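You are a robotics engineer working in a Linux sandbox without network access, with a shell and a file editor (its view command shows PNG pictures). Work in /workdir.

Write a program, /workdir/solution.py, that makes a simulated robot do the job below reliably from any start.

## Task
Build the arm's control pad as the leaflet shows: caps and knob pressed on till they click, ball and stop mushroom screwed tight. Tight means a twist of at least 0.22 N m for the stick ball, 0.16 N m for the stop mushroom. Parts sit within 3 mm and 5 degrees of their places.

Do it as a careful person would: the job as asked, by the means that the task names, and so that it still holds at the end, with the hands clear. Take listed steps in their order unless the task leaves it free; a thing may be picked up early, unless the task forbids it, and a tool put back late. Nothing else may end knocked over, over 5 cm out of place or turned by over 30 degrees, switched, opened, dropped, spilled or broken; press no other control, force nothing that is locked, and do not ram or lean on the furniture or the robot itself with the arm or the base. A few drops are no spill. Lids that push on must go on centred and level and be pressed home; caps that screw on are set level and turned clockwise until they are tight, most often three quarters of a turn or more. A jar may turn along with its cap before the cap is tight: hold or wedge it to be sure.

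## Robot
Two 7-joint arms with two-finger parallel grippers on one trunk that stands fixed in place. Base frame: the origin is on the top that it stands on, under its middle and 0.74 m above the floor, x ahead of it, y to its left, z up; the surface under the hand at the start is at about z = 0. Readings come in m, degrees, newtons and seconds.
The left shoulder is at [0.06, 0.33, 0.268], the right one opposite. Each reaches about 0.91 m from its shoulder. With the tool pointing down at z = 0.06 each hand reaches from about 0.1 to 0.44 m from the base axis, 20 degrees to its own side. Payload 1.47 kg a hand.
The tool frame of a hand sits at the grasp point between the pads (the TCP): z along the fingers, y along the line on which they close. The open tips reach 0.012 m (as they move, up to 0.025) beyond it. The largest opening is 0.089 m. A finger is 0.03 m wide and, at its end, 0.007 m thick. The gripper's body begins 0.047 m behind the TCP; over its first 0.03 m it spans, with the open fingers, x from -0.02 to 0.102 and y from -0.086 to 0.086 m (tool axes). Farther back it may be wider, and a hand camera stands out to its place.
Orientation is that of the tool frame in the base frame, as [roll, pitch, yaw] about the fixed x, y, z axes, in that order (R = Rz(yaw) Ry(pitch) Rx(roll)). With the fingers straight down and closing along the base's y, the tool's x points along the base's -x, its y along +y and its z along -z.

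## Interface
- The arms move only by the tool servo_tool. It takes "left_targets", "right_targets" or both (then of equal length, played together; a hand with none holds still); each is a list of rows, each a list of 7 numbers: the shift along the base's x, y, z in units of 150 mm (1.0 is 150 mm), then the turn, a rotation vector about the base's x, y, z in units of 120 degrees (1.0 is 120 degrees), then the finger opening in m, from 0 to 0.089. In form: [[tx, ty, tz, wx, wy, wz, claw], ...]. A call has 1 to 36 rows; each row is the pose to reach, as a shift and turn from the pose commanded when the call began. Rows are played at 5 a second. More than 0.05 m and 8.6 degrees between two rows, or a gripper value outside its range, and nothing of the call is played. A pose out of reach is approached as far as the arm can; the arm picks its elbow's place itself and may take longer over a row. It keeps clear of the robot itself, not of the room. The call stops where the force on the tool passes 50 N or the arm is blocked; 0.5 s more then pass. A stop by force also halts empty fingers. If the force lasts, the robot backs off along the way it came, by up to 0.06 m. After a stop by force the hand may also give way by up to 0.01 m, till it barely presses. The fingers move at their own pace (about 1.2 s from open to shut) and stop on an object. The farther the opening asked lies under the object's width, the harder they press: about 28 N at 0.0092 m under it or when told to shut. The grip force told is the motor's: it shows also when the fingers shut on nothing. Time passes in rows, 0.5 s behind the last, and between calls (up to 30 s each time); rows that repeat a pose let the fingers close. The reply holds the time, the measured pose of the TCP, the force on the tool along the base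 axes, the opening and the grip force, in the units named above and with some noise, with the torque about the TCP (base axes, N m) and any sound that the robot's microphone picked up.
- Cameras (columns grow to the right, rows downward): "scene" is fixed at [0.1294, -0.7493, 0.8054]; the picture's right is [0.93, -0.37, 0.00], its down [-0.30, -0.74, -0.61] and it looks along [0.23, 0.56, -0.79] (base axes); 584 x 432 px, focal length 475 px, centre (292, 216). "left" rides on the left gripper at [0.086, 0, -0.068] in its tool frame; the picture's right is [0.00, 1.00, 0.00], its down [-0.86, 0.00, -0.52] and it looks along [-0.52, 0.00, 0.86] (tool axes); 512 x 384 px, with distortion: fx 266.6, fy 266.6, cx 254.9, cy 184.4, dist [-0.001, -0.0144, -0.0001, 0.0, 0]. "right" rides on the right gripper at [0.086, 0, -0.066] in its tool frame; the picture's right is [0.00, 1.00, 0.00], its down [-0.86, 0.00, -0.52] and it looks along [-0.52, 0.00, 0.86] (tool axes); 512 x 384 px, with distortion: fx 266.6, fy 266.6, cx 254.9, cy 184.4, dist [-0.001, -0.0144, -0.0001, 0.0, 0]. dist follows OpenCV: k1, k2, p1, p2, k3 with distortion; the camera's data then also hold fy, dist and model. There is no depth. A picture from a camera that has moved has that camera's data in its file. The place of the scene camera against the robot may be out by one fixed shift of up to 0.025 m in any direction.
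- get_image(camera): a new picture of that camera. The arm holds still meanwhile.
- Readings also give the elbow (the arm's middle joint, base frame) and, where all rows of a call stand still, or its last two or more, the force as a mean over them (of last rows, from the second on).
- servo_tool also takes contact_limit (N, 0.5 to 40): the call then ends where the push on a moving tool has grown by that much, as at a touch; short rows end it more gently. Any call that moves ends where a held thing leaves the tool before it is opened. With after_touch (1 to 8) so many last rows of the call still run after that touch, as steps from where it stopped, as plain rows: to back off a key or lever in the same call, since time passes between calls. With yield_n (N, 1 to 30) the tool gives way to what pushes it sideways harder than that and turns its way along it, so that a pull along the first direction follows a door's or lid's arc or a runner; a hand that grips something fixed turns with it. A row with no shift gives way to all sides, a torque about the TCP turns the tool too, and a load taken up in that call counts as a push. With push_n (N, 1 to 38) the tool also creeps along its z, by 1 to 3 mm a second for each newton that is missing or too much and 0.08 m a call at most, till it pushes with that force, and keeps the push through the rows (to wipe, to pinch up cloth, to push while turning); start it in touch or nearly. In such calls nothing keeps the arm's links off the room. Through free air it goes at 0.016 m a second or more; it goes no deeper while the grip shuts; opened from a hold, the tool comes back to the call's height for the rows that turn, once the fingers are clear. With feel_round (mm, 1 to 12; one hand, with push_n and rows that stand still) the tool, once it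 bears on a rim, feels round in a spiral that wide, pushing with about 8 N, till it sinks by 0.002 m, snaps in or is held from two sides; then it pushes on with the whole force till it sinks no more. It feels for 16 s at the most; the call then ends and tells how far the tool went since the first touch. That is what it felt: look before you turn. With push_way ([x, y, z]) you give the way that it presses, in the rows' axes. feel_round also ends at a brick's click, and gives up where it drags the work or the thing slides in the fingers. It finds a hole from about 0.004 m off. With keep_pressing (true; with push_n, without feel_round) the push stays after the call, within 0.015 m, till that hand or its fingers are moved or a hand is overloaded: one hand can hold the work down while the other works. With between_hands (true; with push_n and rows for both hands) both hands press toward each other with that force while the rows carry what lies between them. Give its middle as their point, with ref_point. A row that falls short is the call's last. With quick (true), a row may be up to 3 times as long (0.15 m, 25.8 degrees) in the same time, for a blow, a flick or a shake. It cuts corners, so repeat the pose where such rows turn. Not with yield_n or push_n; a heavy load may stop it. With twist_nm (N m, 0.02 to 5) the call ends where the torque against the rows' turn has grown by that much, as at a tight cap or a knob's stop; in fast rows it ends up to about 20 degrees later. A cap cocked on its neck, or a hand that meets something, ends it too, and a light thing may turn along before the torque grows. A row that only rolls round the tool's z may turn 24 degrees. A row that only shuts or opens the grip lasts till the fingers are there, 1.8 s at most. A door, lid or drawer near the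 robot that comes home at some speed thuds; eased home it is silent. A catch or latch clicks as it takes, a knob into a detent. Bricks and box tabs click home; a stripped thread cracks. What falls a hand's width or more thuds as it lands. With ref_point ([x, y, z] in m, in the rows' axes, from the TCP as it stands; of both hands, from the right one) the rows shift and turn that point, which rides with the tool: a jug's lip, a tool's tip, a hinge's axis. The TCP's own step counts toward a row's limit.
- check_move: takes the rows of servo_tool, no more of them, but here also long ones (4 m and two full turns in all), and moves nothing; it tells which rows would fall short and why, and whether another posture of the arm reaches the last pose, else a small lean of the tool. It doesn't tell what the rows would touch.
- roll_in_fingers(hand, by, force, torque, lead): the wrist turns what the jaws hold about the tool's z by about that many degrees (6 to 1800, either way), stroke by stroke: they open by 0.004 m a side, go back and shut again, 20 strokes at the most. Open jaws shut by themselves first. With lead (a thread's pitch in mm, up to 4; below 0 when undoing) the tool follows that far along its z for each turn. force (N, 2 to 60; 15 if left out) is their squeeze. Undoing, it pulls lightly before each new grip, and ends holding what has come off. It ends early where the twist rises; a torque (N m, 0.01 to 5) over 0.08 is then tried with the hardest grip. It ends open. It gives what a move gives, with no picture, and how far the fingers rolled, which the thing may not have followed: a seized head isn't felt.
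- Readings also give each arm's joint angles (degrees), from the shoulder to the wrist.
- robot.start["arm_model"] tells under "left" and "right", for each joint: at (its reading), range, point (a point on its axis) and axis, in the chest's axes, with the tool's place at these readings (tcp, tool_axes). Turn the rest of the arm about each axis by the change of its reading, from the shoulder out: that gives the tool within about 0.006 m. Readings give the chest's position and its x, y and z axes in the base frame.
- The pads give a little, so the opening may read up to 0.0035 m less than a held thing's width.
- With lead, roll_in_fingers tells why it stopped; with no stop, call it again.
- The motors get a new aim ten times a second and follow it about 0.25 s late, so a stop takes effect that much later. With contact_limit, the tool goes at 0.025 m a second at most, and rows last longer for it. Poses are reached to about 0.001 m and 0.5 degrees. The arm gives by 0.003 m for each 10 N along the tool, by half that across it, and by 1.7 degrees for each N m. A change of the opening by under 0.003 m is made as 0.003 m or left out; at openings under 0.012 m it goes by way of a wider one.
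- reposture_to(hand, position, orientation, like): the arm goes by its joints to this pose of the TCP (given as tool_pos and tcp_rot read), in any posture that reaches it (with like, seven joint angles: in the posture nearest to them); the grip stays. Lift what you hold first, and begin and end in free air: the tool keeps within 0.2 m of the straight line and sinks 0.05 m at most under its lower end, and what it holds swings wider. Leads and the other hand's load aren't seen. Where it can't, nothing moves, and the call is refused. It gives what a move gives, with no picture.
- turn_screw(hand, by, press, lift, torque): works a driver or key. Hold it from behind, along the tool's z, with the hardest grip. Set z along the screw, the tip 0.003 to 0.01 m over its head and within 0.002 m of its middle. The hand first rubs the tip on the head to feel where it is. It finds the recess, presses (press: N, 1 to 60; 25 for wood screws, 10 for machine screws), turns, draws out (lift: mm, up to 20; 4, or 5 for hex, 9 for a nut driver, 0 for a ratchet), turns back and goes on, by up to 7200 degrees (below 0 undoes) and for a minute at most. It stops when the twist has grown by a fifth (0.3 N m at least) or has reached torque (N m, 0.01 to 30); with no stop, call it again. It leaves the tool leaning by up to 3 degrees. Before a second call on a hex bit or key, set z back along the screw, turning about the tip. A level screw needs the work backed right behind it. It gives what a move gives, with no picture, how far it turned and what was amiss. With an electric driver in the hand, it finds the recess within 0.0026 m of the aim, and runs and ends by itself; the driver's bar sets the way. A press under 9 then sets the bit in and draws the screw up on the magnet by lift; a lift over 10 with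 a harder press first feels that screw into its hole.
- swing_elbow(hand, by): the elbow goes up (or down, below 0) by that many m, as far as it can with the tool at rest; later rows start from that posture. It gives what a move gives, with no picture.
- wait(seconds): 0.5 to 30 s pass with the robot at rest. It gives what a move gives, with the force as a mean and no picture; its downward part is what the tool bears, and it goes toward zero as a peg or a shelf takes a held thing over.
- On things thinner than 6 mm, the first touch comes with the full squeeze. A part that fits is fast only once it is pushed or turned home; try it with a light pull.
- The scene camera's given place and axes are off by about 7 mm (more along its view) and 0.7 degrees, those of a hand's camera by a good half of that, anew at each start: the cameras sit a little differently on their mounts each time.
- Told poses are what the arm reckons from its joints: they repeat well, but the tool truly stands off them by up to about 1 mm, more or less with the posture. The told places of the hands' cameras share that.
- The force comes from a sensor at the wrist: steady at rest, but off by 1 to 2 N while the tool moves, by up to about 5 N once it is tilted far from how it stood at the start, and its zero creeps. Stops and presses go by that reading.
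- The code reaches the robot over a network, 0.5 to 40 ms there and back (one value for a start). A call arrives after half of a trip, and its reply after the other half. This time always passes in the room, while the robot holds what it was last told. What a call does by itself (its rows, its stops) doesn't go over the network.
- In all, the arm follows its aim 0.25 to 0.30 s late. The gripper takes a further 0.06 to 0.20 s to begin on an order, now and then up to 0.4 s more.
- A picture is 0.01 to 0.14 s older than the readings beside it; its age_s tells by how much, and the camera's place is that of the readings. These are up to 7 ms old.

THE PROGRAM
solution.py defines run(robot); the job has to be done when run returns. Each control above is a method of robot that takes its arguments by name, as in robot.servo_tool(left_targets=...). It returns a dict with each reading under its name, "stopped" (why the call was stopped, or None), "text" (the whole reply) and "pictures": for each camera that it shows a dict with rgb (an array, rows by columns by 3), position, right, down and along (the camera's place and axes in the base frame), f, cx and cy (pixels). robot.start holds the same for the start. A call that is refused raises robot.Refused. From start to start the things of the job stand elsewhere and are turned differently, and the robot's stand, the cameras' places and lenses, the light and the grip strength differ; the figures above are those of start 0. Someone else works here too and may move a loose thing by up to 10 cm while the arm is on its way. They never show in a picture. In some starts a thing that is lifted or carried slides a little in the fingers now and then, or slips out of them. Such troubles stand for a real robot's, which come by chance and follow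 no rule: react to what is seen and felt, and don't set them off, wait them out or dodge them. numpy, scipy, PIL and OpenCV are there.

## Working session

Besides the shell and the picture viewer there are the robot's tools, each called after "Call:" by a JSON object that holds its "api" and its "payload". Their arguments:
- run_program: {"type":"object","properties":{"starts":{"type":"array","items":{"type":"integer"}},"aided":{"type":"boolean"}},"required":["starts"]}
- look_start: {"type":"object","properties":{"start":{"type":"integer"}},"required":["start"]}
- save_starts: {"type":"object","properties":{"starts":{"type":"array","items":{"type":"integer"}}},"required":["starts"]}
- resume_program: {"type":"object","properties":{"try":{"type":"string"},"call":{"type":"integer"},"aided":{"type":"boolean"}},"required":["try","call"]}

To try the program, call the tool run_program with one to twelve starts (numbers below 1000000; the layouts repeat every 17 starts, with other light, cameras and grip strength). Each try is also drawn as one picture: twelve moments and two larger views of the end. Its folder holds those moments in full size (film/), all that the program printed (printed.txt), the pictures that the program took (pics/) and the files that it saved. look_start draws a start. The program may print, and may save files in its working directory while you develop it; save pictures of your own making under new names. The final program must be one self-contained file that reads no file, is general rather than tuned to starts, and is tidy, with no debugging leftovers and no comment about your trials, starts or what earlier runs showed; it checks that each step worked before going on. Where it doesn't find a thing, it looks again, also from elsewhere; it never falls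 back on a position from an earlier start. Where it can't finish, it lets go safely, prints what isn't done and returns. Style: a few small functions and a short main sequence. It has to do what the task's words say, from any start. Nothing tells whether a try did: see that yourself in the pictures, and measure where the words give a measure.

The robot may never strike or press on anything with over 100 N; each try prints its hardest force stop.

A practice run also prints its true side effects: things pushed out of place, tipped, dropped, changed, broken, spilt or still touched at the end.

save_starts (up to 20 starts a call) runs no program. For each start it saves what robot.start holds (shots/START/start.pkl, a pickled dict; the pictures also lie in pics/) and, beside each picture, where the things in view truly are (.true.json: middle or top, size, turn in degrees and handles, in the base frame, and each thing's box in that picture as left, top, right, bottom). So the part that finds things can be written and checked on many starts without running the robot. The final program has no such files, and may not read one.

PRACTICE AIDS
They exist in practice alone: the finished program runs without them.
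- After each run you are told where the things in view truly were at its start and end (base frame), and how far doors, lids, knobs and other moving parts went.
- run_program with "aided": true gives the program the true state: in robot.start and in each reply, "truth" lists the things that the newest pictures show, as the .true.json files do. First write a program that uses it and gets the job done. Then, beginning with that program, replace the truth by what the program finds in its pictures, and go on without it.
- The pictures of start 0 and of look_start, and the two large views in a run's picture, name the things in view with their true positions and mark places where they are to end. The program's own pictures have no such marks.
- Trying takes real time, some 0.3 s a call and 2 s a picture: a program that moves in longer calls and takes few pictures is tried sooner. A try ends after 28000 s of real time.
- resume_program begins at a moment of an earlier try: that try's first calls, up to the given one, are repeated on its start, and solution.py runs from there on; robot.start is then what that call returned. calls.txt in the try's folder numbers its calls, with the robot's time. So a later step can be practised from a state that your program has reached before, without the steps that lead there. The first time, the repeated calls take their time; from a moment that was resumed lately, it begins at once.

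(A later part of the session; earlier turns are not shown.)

View /workdir/tmp/end_hand.png

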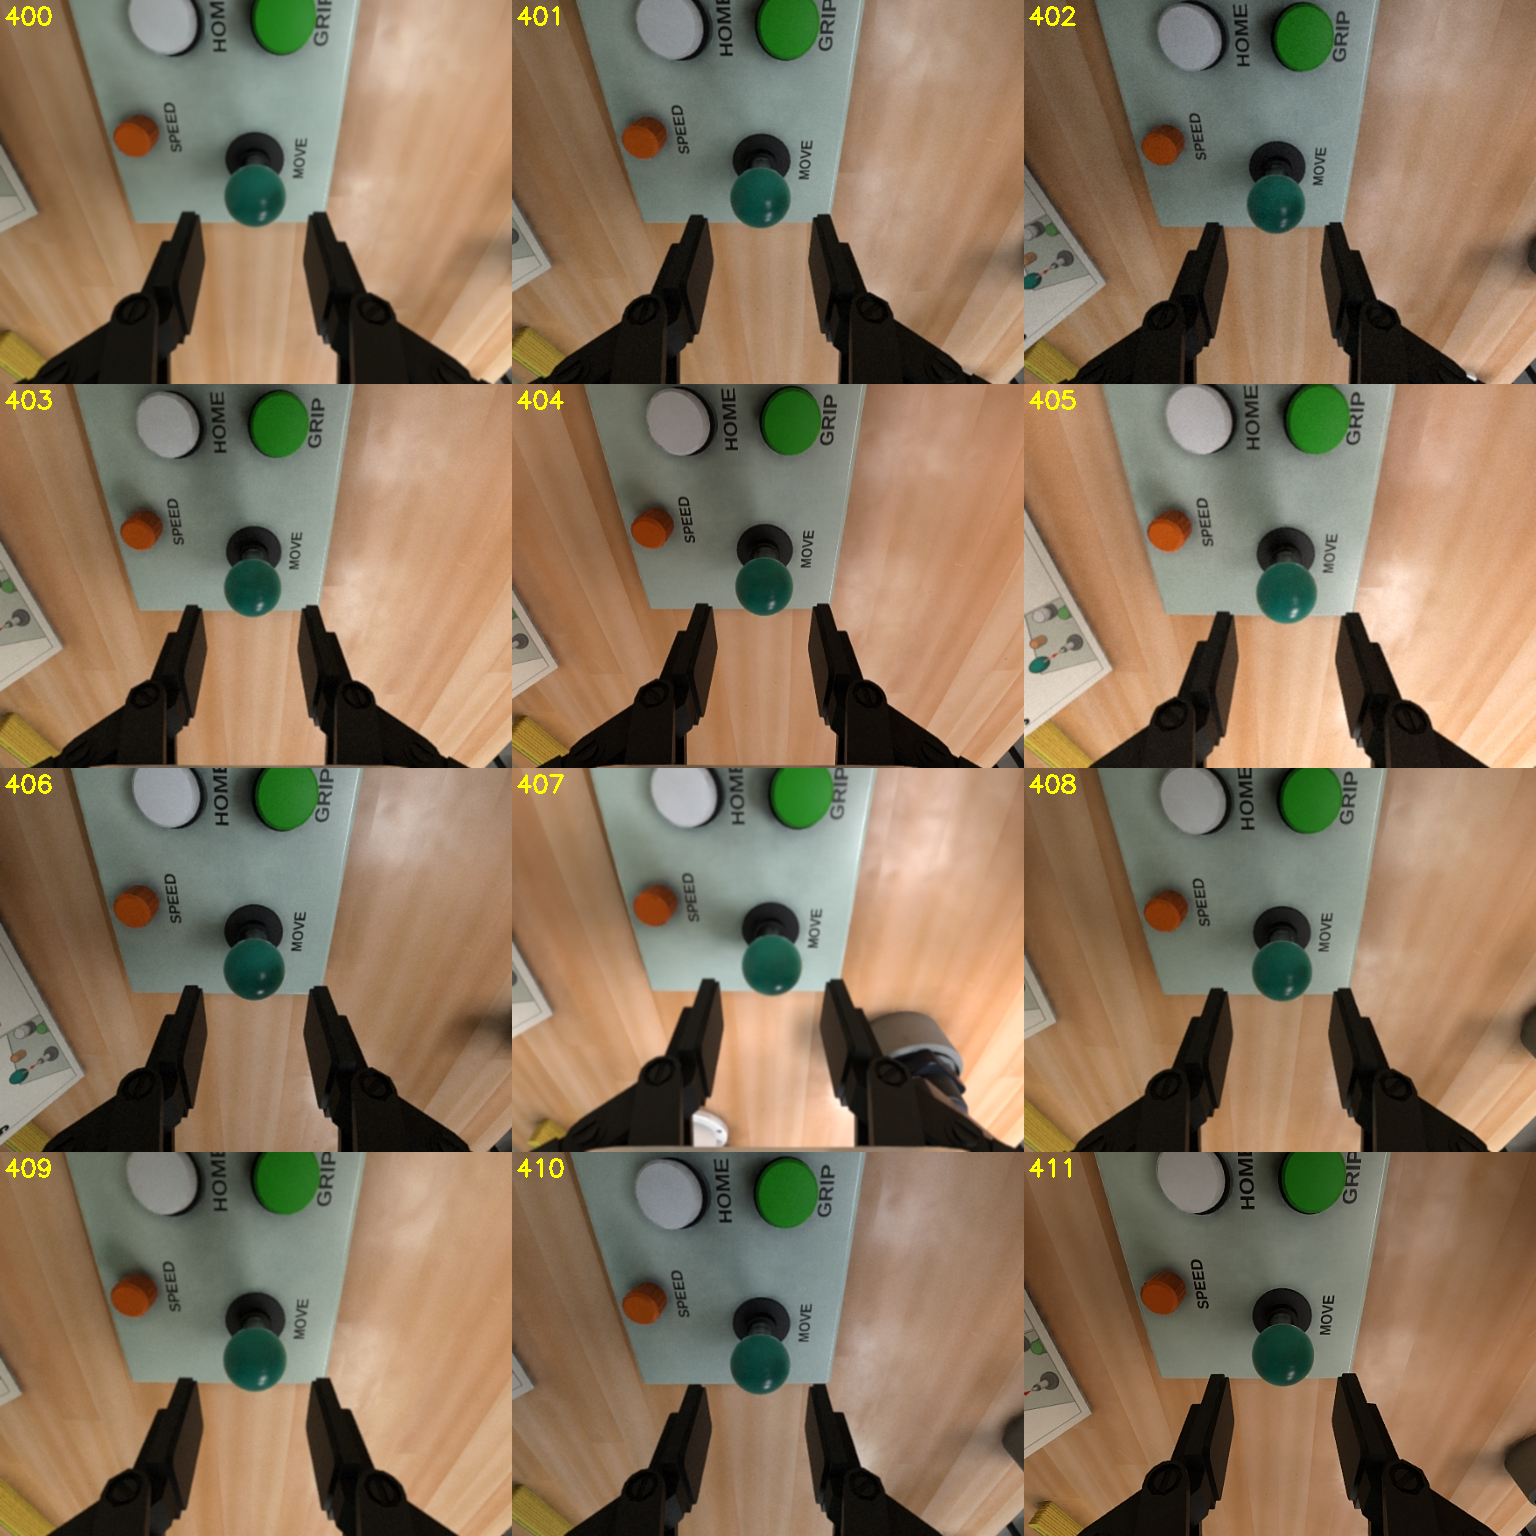

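View /workdir/tmp/end_scene.png

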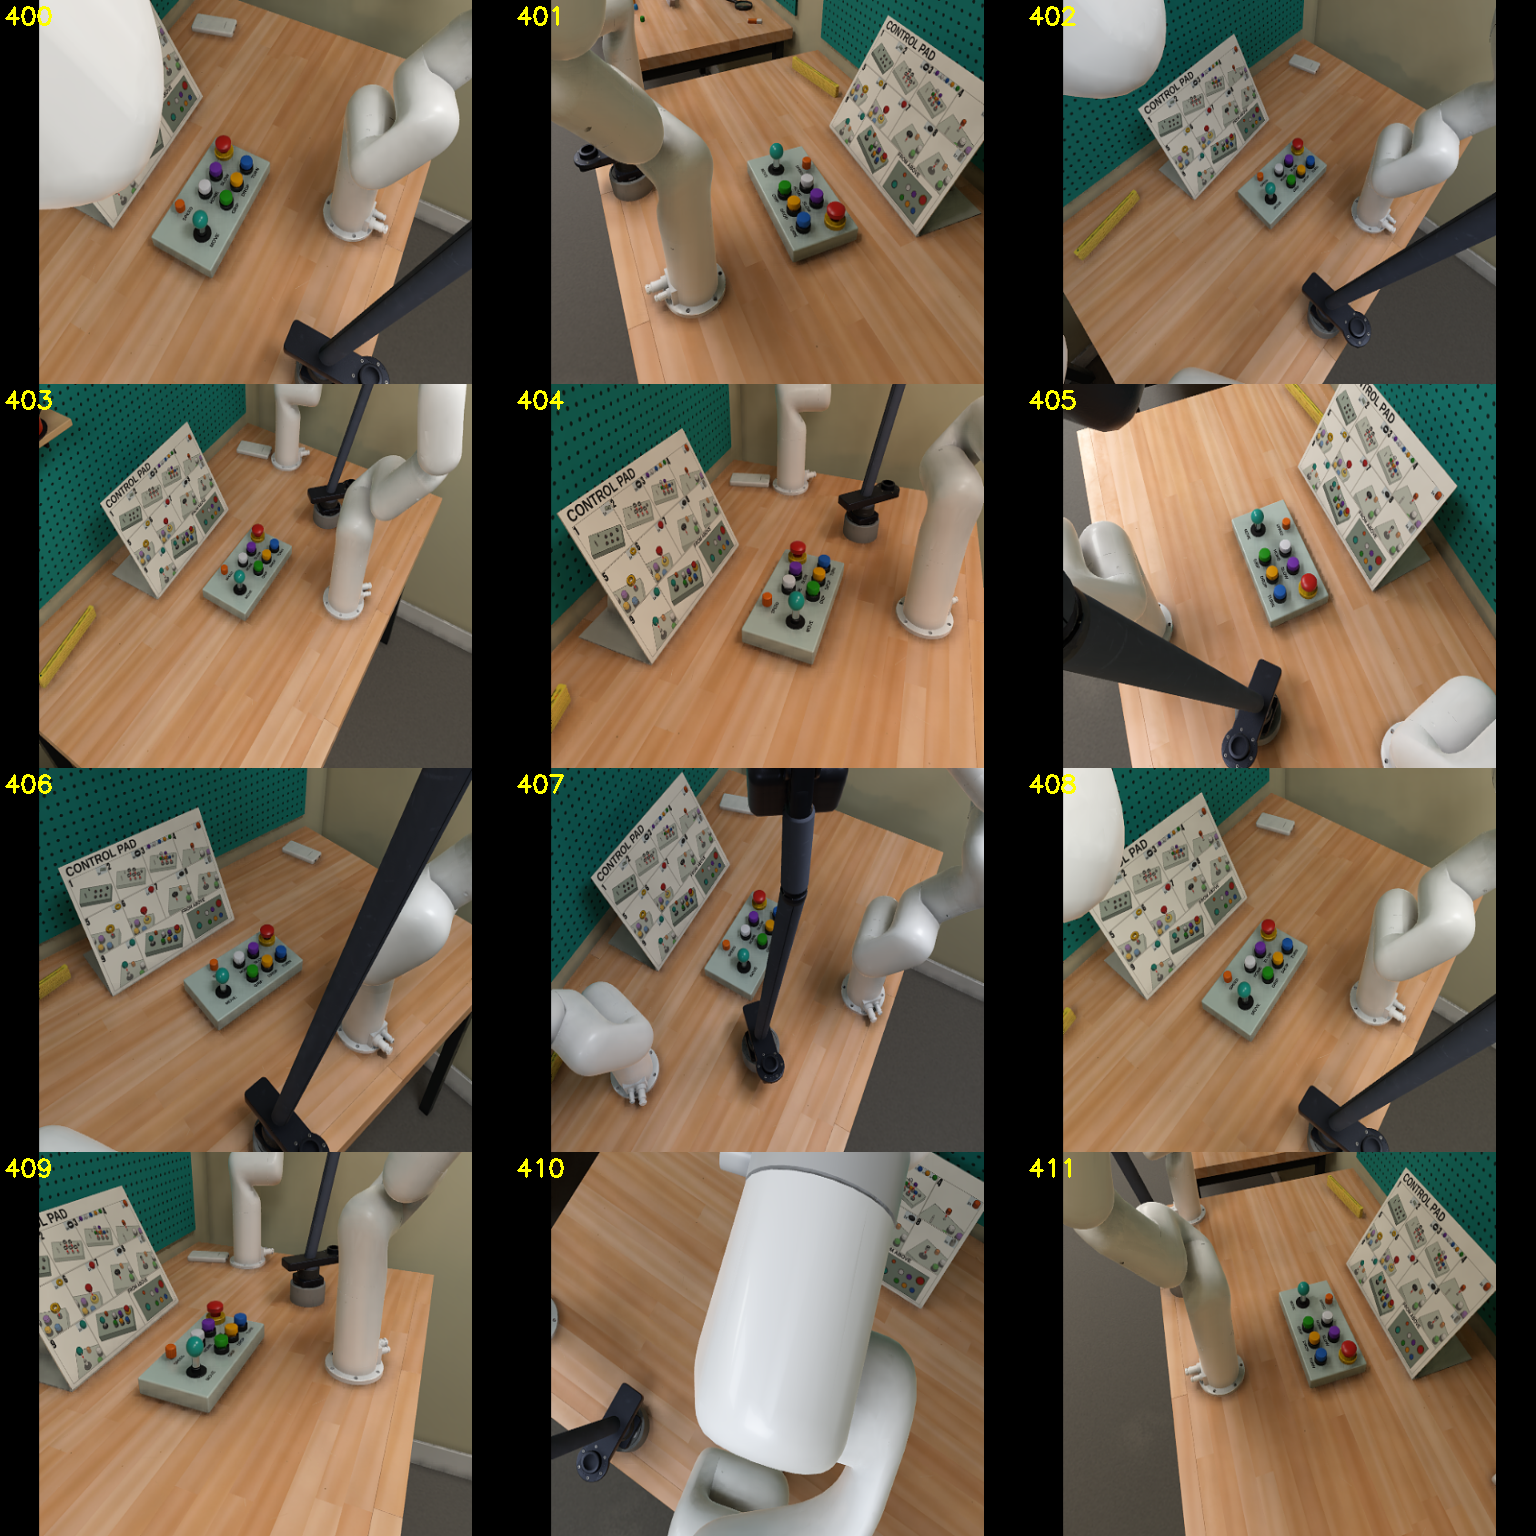

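```bash
cd /workdir && tail -175 runs/041_start409/calls.txt | awk '{printf "%s:%s:%s ", $1,$2,substr($4,1,7)}'; echo; ls runs/041_start409/pics/*.png | tail -14; cat dev.py | head -80; cat tr.sh
```

```text
445:662.9:get_ima 446:665.1:servo_t 447:667.1:repostu 448:669.0:repostu 449:669.0:get_ima 450:671.2:repostu 451:672.9:repostu 452:672.9:get_ima 453:675.0:repostu 454:676.5:repostu 455:676.5:get_ima 456:678.8:repostu 457:680.4:repostu 458:682.0:repostu 459:682.0:get_ima 460:684.8:repostu 461:687.2:repostu 462:687.2:get_ima 463:690.3:repostu 464:691.9:repostu 465:691.9:get_ima 466:694.8:repostu 467:697.1:repostu 468:698.6:repostu 469:698.6:get_ima 470:700.7:repostu 471:702.4:repostu 472:704.1:repostu 473:704.1:get_ima 474:707.0:repostu 475:708.6:repostu 476:710.2:repostu 477:711.9:repostu 478:713.5:repostu 479:714.6:repostu 480:714.6:get_ima 481:718.1:repostu 482:719.6:repostu 483:721.2:repostu 484:722.8:repostu 485:724.5:repostu 486:727.0:repostu 487:727.0:get_ima 488:729.0:repostu 489:730.5:repostu 490:733.0:repostu 491:735.5:repostu 492:735.5:get_ima 493:738.7:repostu 494:740.3:repostu 495:741.8:repostu 496:744.2:repostu 497:744.3:get_ima 498:747.0:repostu 499:749.2:repostu 500:750.9:repostu 501:752.6:repostu 502:754.2:repostu 503:755.6:repostu 504:755.6:get_ima 505:778.0:repostu 506:779.5:repostu 507:781.1:repostu 508:782.9:repostu 509:785.3:repostu 510:785.3:get_ima 511:788.1:repostu 512:790.5:repostu 513:792.0:repostu 514:794.1:repostu 515:795.7:repostu 516:798.0:repostu 517:798.0:get_ima 518:801.0:repostu 519:802.8:repostu 520:804.7:repostu 521:806.2:repostu 522:808.4:repostu 523:810.9:repostu 524:813.3:repostu 525:814.4:repostu 526:815.5:repostu 527:817.0:servo_t 528:817.0:get_ima 529:818.7:servo_t 530:818.7:get_ima 531:821.7:servo_t 532:823.5:servo_t 533:824.8:servo_t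 534:826.5:repostu 535:827.6:repostu 536:830.1:repostu 537:832.1:servo_t 538:834.3:servo_t 539:836.6:servo_t 540:838.0:servo_t 541:839.3:servo_t 542:840.9:repostu 543:842.1:servo_t 544:842.1:get_ima 545:844.0:servo_t 546:844.0:get_ima 547:847.3:servo_t 548:848.9:servo_t 549:850.2:servo_t 550:852.2:repostu 551:854.2:repostu 552:854.2:get_ima 553:855.2:servo_t 554:856.2:servo_t 555:857.1:servo_t 556:858.1:servo_t 557:859.1:servo_t 558:860.0:servo_t 559:861.0:servo_t 560:861.9:servo_t 561:862.9:servo_t 562:863.9:servo_t 563:864.8:servo_t 564:865.8:servo_t 565:866.7:servo_t 566:867.7:servo_t 567:868.6:servo_t 568:869.6:servo_t 569:870.6:servo_t 570:871.5:servo_t 571:872.5:servo_t 572:873.4:servo_t 573:874.4:servo_t 574:875.4:servo_t 575:876.3:servo_t 576:879.9:repostu 577:881.1:servo_t 578:883.2:servo_t 579:885.5:servo_t 580:886.9:servo_t 581:888.3:servo_t 582:891.5:repostu 583:891.5:get_ima 584:895.0:repostu 585:896.1:servo_t 586:896.2:get_ima 587:898.0:servo_t 588:898.0:get_ima 589:901.2:servo_t 590:902.8:servo_t 591:904.1:servo_t 592:907.3:repostu 593:907.3:get_ima 594:908.4:servo_t 595:909.3:servo_t 596:910.3:servo_t 597:911.2:servo_t 598:912.2:servo_t 599:913.2:servo_t 600:914.3:servo_t 601:915.3:servo_t 602:979.0:roll_in 603:1004.6:roll_in 604:1007.4:servo_t 605:1009.0:servo_t 606:1009.7:servo_t 607:1010.5:servo_t 608:1011.2:servo_t 609:1012.0:servo_t 610:1012.8:servo_t 611:1013.5:servo_t 612:1015.1:servo_t 613:1015.8:servo_t 614:1018.0:servo_t 615:1019.0:servo_t 616:1021.7:repostu 617:1021.7:get_ima 618:1023.0:servo_t 619:1026.5:repostu 
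runs/041_start409/pics/544_left.png
runs/041_start409/pics/551_left.png
runs/041_start409/pics/558_left.png
runs/041_start409/pics/565_right.png
runs/041_start409/pics/576_left.png
runs/041_start409/pics/578_left.png
runs/041_start409/pics/593_left.png
runs/041_start409/pics/595_left.png
runs/041_start409/pics/601_left.png
runs/041_start409/pics/633_left.png
runs/041_start409/pics/636_left.png
runs/041_start409/pics/638_left.png
runs/041_start409/pics/643_left.png
runs/041_start409/pics/669_left.png


# ======== dev wrapper
import pickle as _pk, traceback as _tb, time as _time
np.set_printoptions(suppress=True, precision=2, linewidth=170)
_run, _look, _note, LOG, STATE, TRACE = run, Arm.look, Arm.note, [], {}, []
TIMES = {}
def _stack(skip=2):
    return "/".join([f.name for f in _tb.extract_stack()[:-skip] if f.name not in ("run", "<module>", "g", "play", "move", "<genexpr>", "do_step", "_lk", "_fp", "_ds", "main", "_run_code", "_run_module_as_main", "mount_part", "slip_on", "hold", "shift", "travel", "route", "swing", "_ds")][-3:])
def T(*a): TRACE.append(" ".join(str(x) for x in a))
def print(*a):
    import builtins; builtins.print(STATE.get("n"), *a); T("PRINT", *a)
class _Spy:
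    def __init__(s, robot): s.r = robot; s.n = 0
    def __getattr__(s, k):
        f = getattr(s.r, k)
        if k in ("start", "Refused"): return f
        def g(**kw):
            t0 = _time.time()
            try: r = f(**kw)
            except s.r.Refused as e: print("refused", k, str(e)[:60], np.round(kw.get("like", 0)), np.round(kw.get("position", 0), 3), "from", np.round(STATE["last"][kw.get("hand", "left") + "_joint angles"])); s.n += 1; raise
            TIMES[k] = TIMES.get(k, 0) + np.array([1, _time.time() - t0]); s.n += 1; STATE["last"] = r; STATE["n"] = s.n
            if r.get("time_s", 0) > 1750: raise RuntimeError("dev time guard")
            if k == "check_move":
                if "every row is in reach" not in r["text"]: T(s.n, "?", _stack(1), r["text"].split("(", 1)[-1][:50])
            elif k != "get_image":
                side = kw.get("hand") or ("left" if "left_targets" in kw else "right"); a = STATE.get(side); b = STATE.get("bench")
                R = Rotation.from_euler("xyz", r[side + "_tcp_rot"], degrees=True).as_matrix(); p = np.array(r[side + "_tool_pos"]) * 1000
                if a and a.held: p = p + R @ a.held.foot
                if b and b.frame: p = b.frame.from_base(p)
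                heard = [x for x in r["text"].split("\n") if "heard" in x or "leant" in x or "left the" in x]
                T(s.n, f"{r['time_s']:.0f}", side[0], _stack(1), "F" if a and a.held else "T", p.round(1), "f", (np.array(r[side + "_wrist_force"]) @ R * [1, 1, -1]).round(1), "tz", round(r[side + "_ft_torque"][2], 2),
                  "g", round(r[side + "_finger_gap"] * 1000, 1), "tilt", round(np.degrees(np.arccos(min(1, -R[2, 2]))), 1), *[f"{x[:7]}={y}" for x, y in kw.items() if "targets" not in x and x not in ("hand", "position", "orientation", "like")], (r["stopped"] or "").replace(side + " hand", "").replace("the force on the tool changed", "touch").replace("stopped in ", "")[:70], *heard,
                  " | ".join(x for x in r["text"].split("\n") if not x.startswith(("left_", "right_", "time_s", "chest", "truth", "heard", "stopped")))[:300])
                if k == "reposture_to":
                    dj = np.array(r[side + "_joint angles"]) - kw["like"]; T("      J", np.round(r[side + "_joint angles"]), "off", (np.array(r[side + "_tool_pos"]) - kw["position"]) * 1000)
                    if abs(dj).max() > 25 and not r["stopped"]: print("posture differs", np.round(kw["like"]), dj.round())
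                if any(w in r["text"] for w in ("leant", "thud", "crack", "left the tool")): print(">", heard[:1], "at", p.round())
            return r
        return g
def _lk(self):
    v = _look(self); r = STATE["last"]
    p = dict(r["pictures"][self.side]); p["rgb"] = cv2.imencode(".png", p["rgb"])[1]
    LOG.append(dict(picture=p, tool=v.tool, tool_axes=v.tool_axes, gap=v.gap, truth=r.get("truth"), side=self.side, call=STATE["n"], tag=_stack(),
                    extra=dict(frame=tuple(STATE["bench"].frame or ()), step=STATE.get("step"), leaflet=tuple(STATE["bench"].leaflet), held=self.held and (self.held.kind.name, self.held.foot))))
    T(STATE["n"], "LOOK", len(LOG) - 1, LOG[-1]["tag"])
    return v
Arm.look = _lk
_binit, _ainit, _fit, _step = Bench.__init__, Arm.__init__, fit_part, do_step
def _bi(self, *a):
    _binit(self, *a)
    if "find_console" in _stack(1): STATE["bench"] = self
def _ai(self, *a): _ainit(self, *a); STATE[self.side] = self
def _fp(view, kind, foot, *a):
    out = _fit(view, kind, foot, *a)
    if "judge" not in _stack(1): T("   FIT", _stack(1), kind.name, "shift(tool)", ((out[0] - foot) @ view.tool_axes).round(2), "in tool", ((out[0] - view.tool) @ view.tool_axes).round(2), "share", round(out[1], 2))
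    return out
def _ds(arm, bench, kind, post):
    STATE["step"] = (kind.name, post); T("==== STEP", kind.name, post, np.array(bench.frame)); return _step(arm, bench, kind, post)
Bench.__init__, Arm.__init__, fit_part, do_step = _bi, _ai, _fp, _ds
def run(robot):
    t0 = _time.time()
    try: _run(_Spy(robot))
    except Exception: print(_tb.format_exc()[-300:])
    _pk.dump(dict(views=LOG, frame=tuple(STATE["bench"].frame or ()), mounts={s: STATE[s].mount for s in BASES if s in STATE}), open("log.pkl", "wb"))
    open("trace.txt", "w").write("\n".join(TRACE) + "\n")
    print({k: v.round().tolist() for k, v in TIMES.items()}, "cpu", round(_time.process_time()), "pictures", len(LOG), "real", round(_time.time() - t0), "sim", round(STATE["last"].get("time_s", 0)))
def _watch(name):
    f = globals()[name]
    def g(*a):
        r = f(*a)
        T("   RESULT", name, r)
        if not r: print("!!", name, "failed", STATE.get("step"))
        return r
    globals()[name] = g
for _n in ("fasten", "sits_on"): _watch(_n)
#!/bin/bash
grep -E "${2:-STEP|PRINT|FIT|press|screw|tighten|ease}" /workdir/runs/$1/trace.txt | sed 's/contact=/c/; s/tilt /t/; s/[a-z]* joints allow.*]//' | cut -c1-${3:-150}
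```

```bash
cd /workdir && python3 - <<'EOF'
import cv2,numpy as np
ims=[]
for n in (576,578,593,595,601,633,636,638,643):
    a=cv2.imread(f'runs/041_start409/pics/{n}_left.png'); cv2.putText(a,str(n),(4,24),0,.8,(0,255,255),2); ims.append(a)
cv2.imwrite('tmp/a.png',np.vstack([np.hstack(ims[i:i+3]) for i in range(0,9,3)]))
EOF
```

```text
(no output)
```

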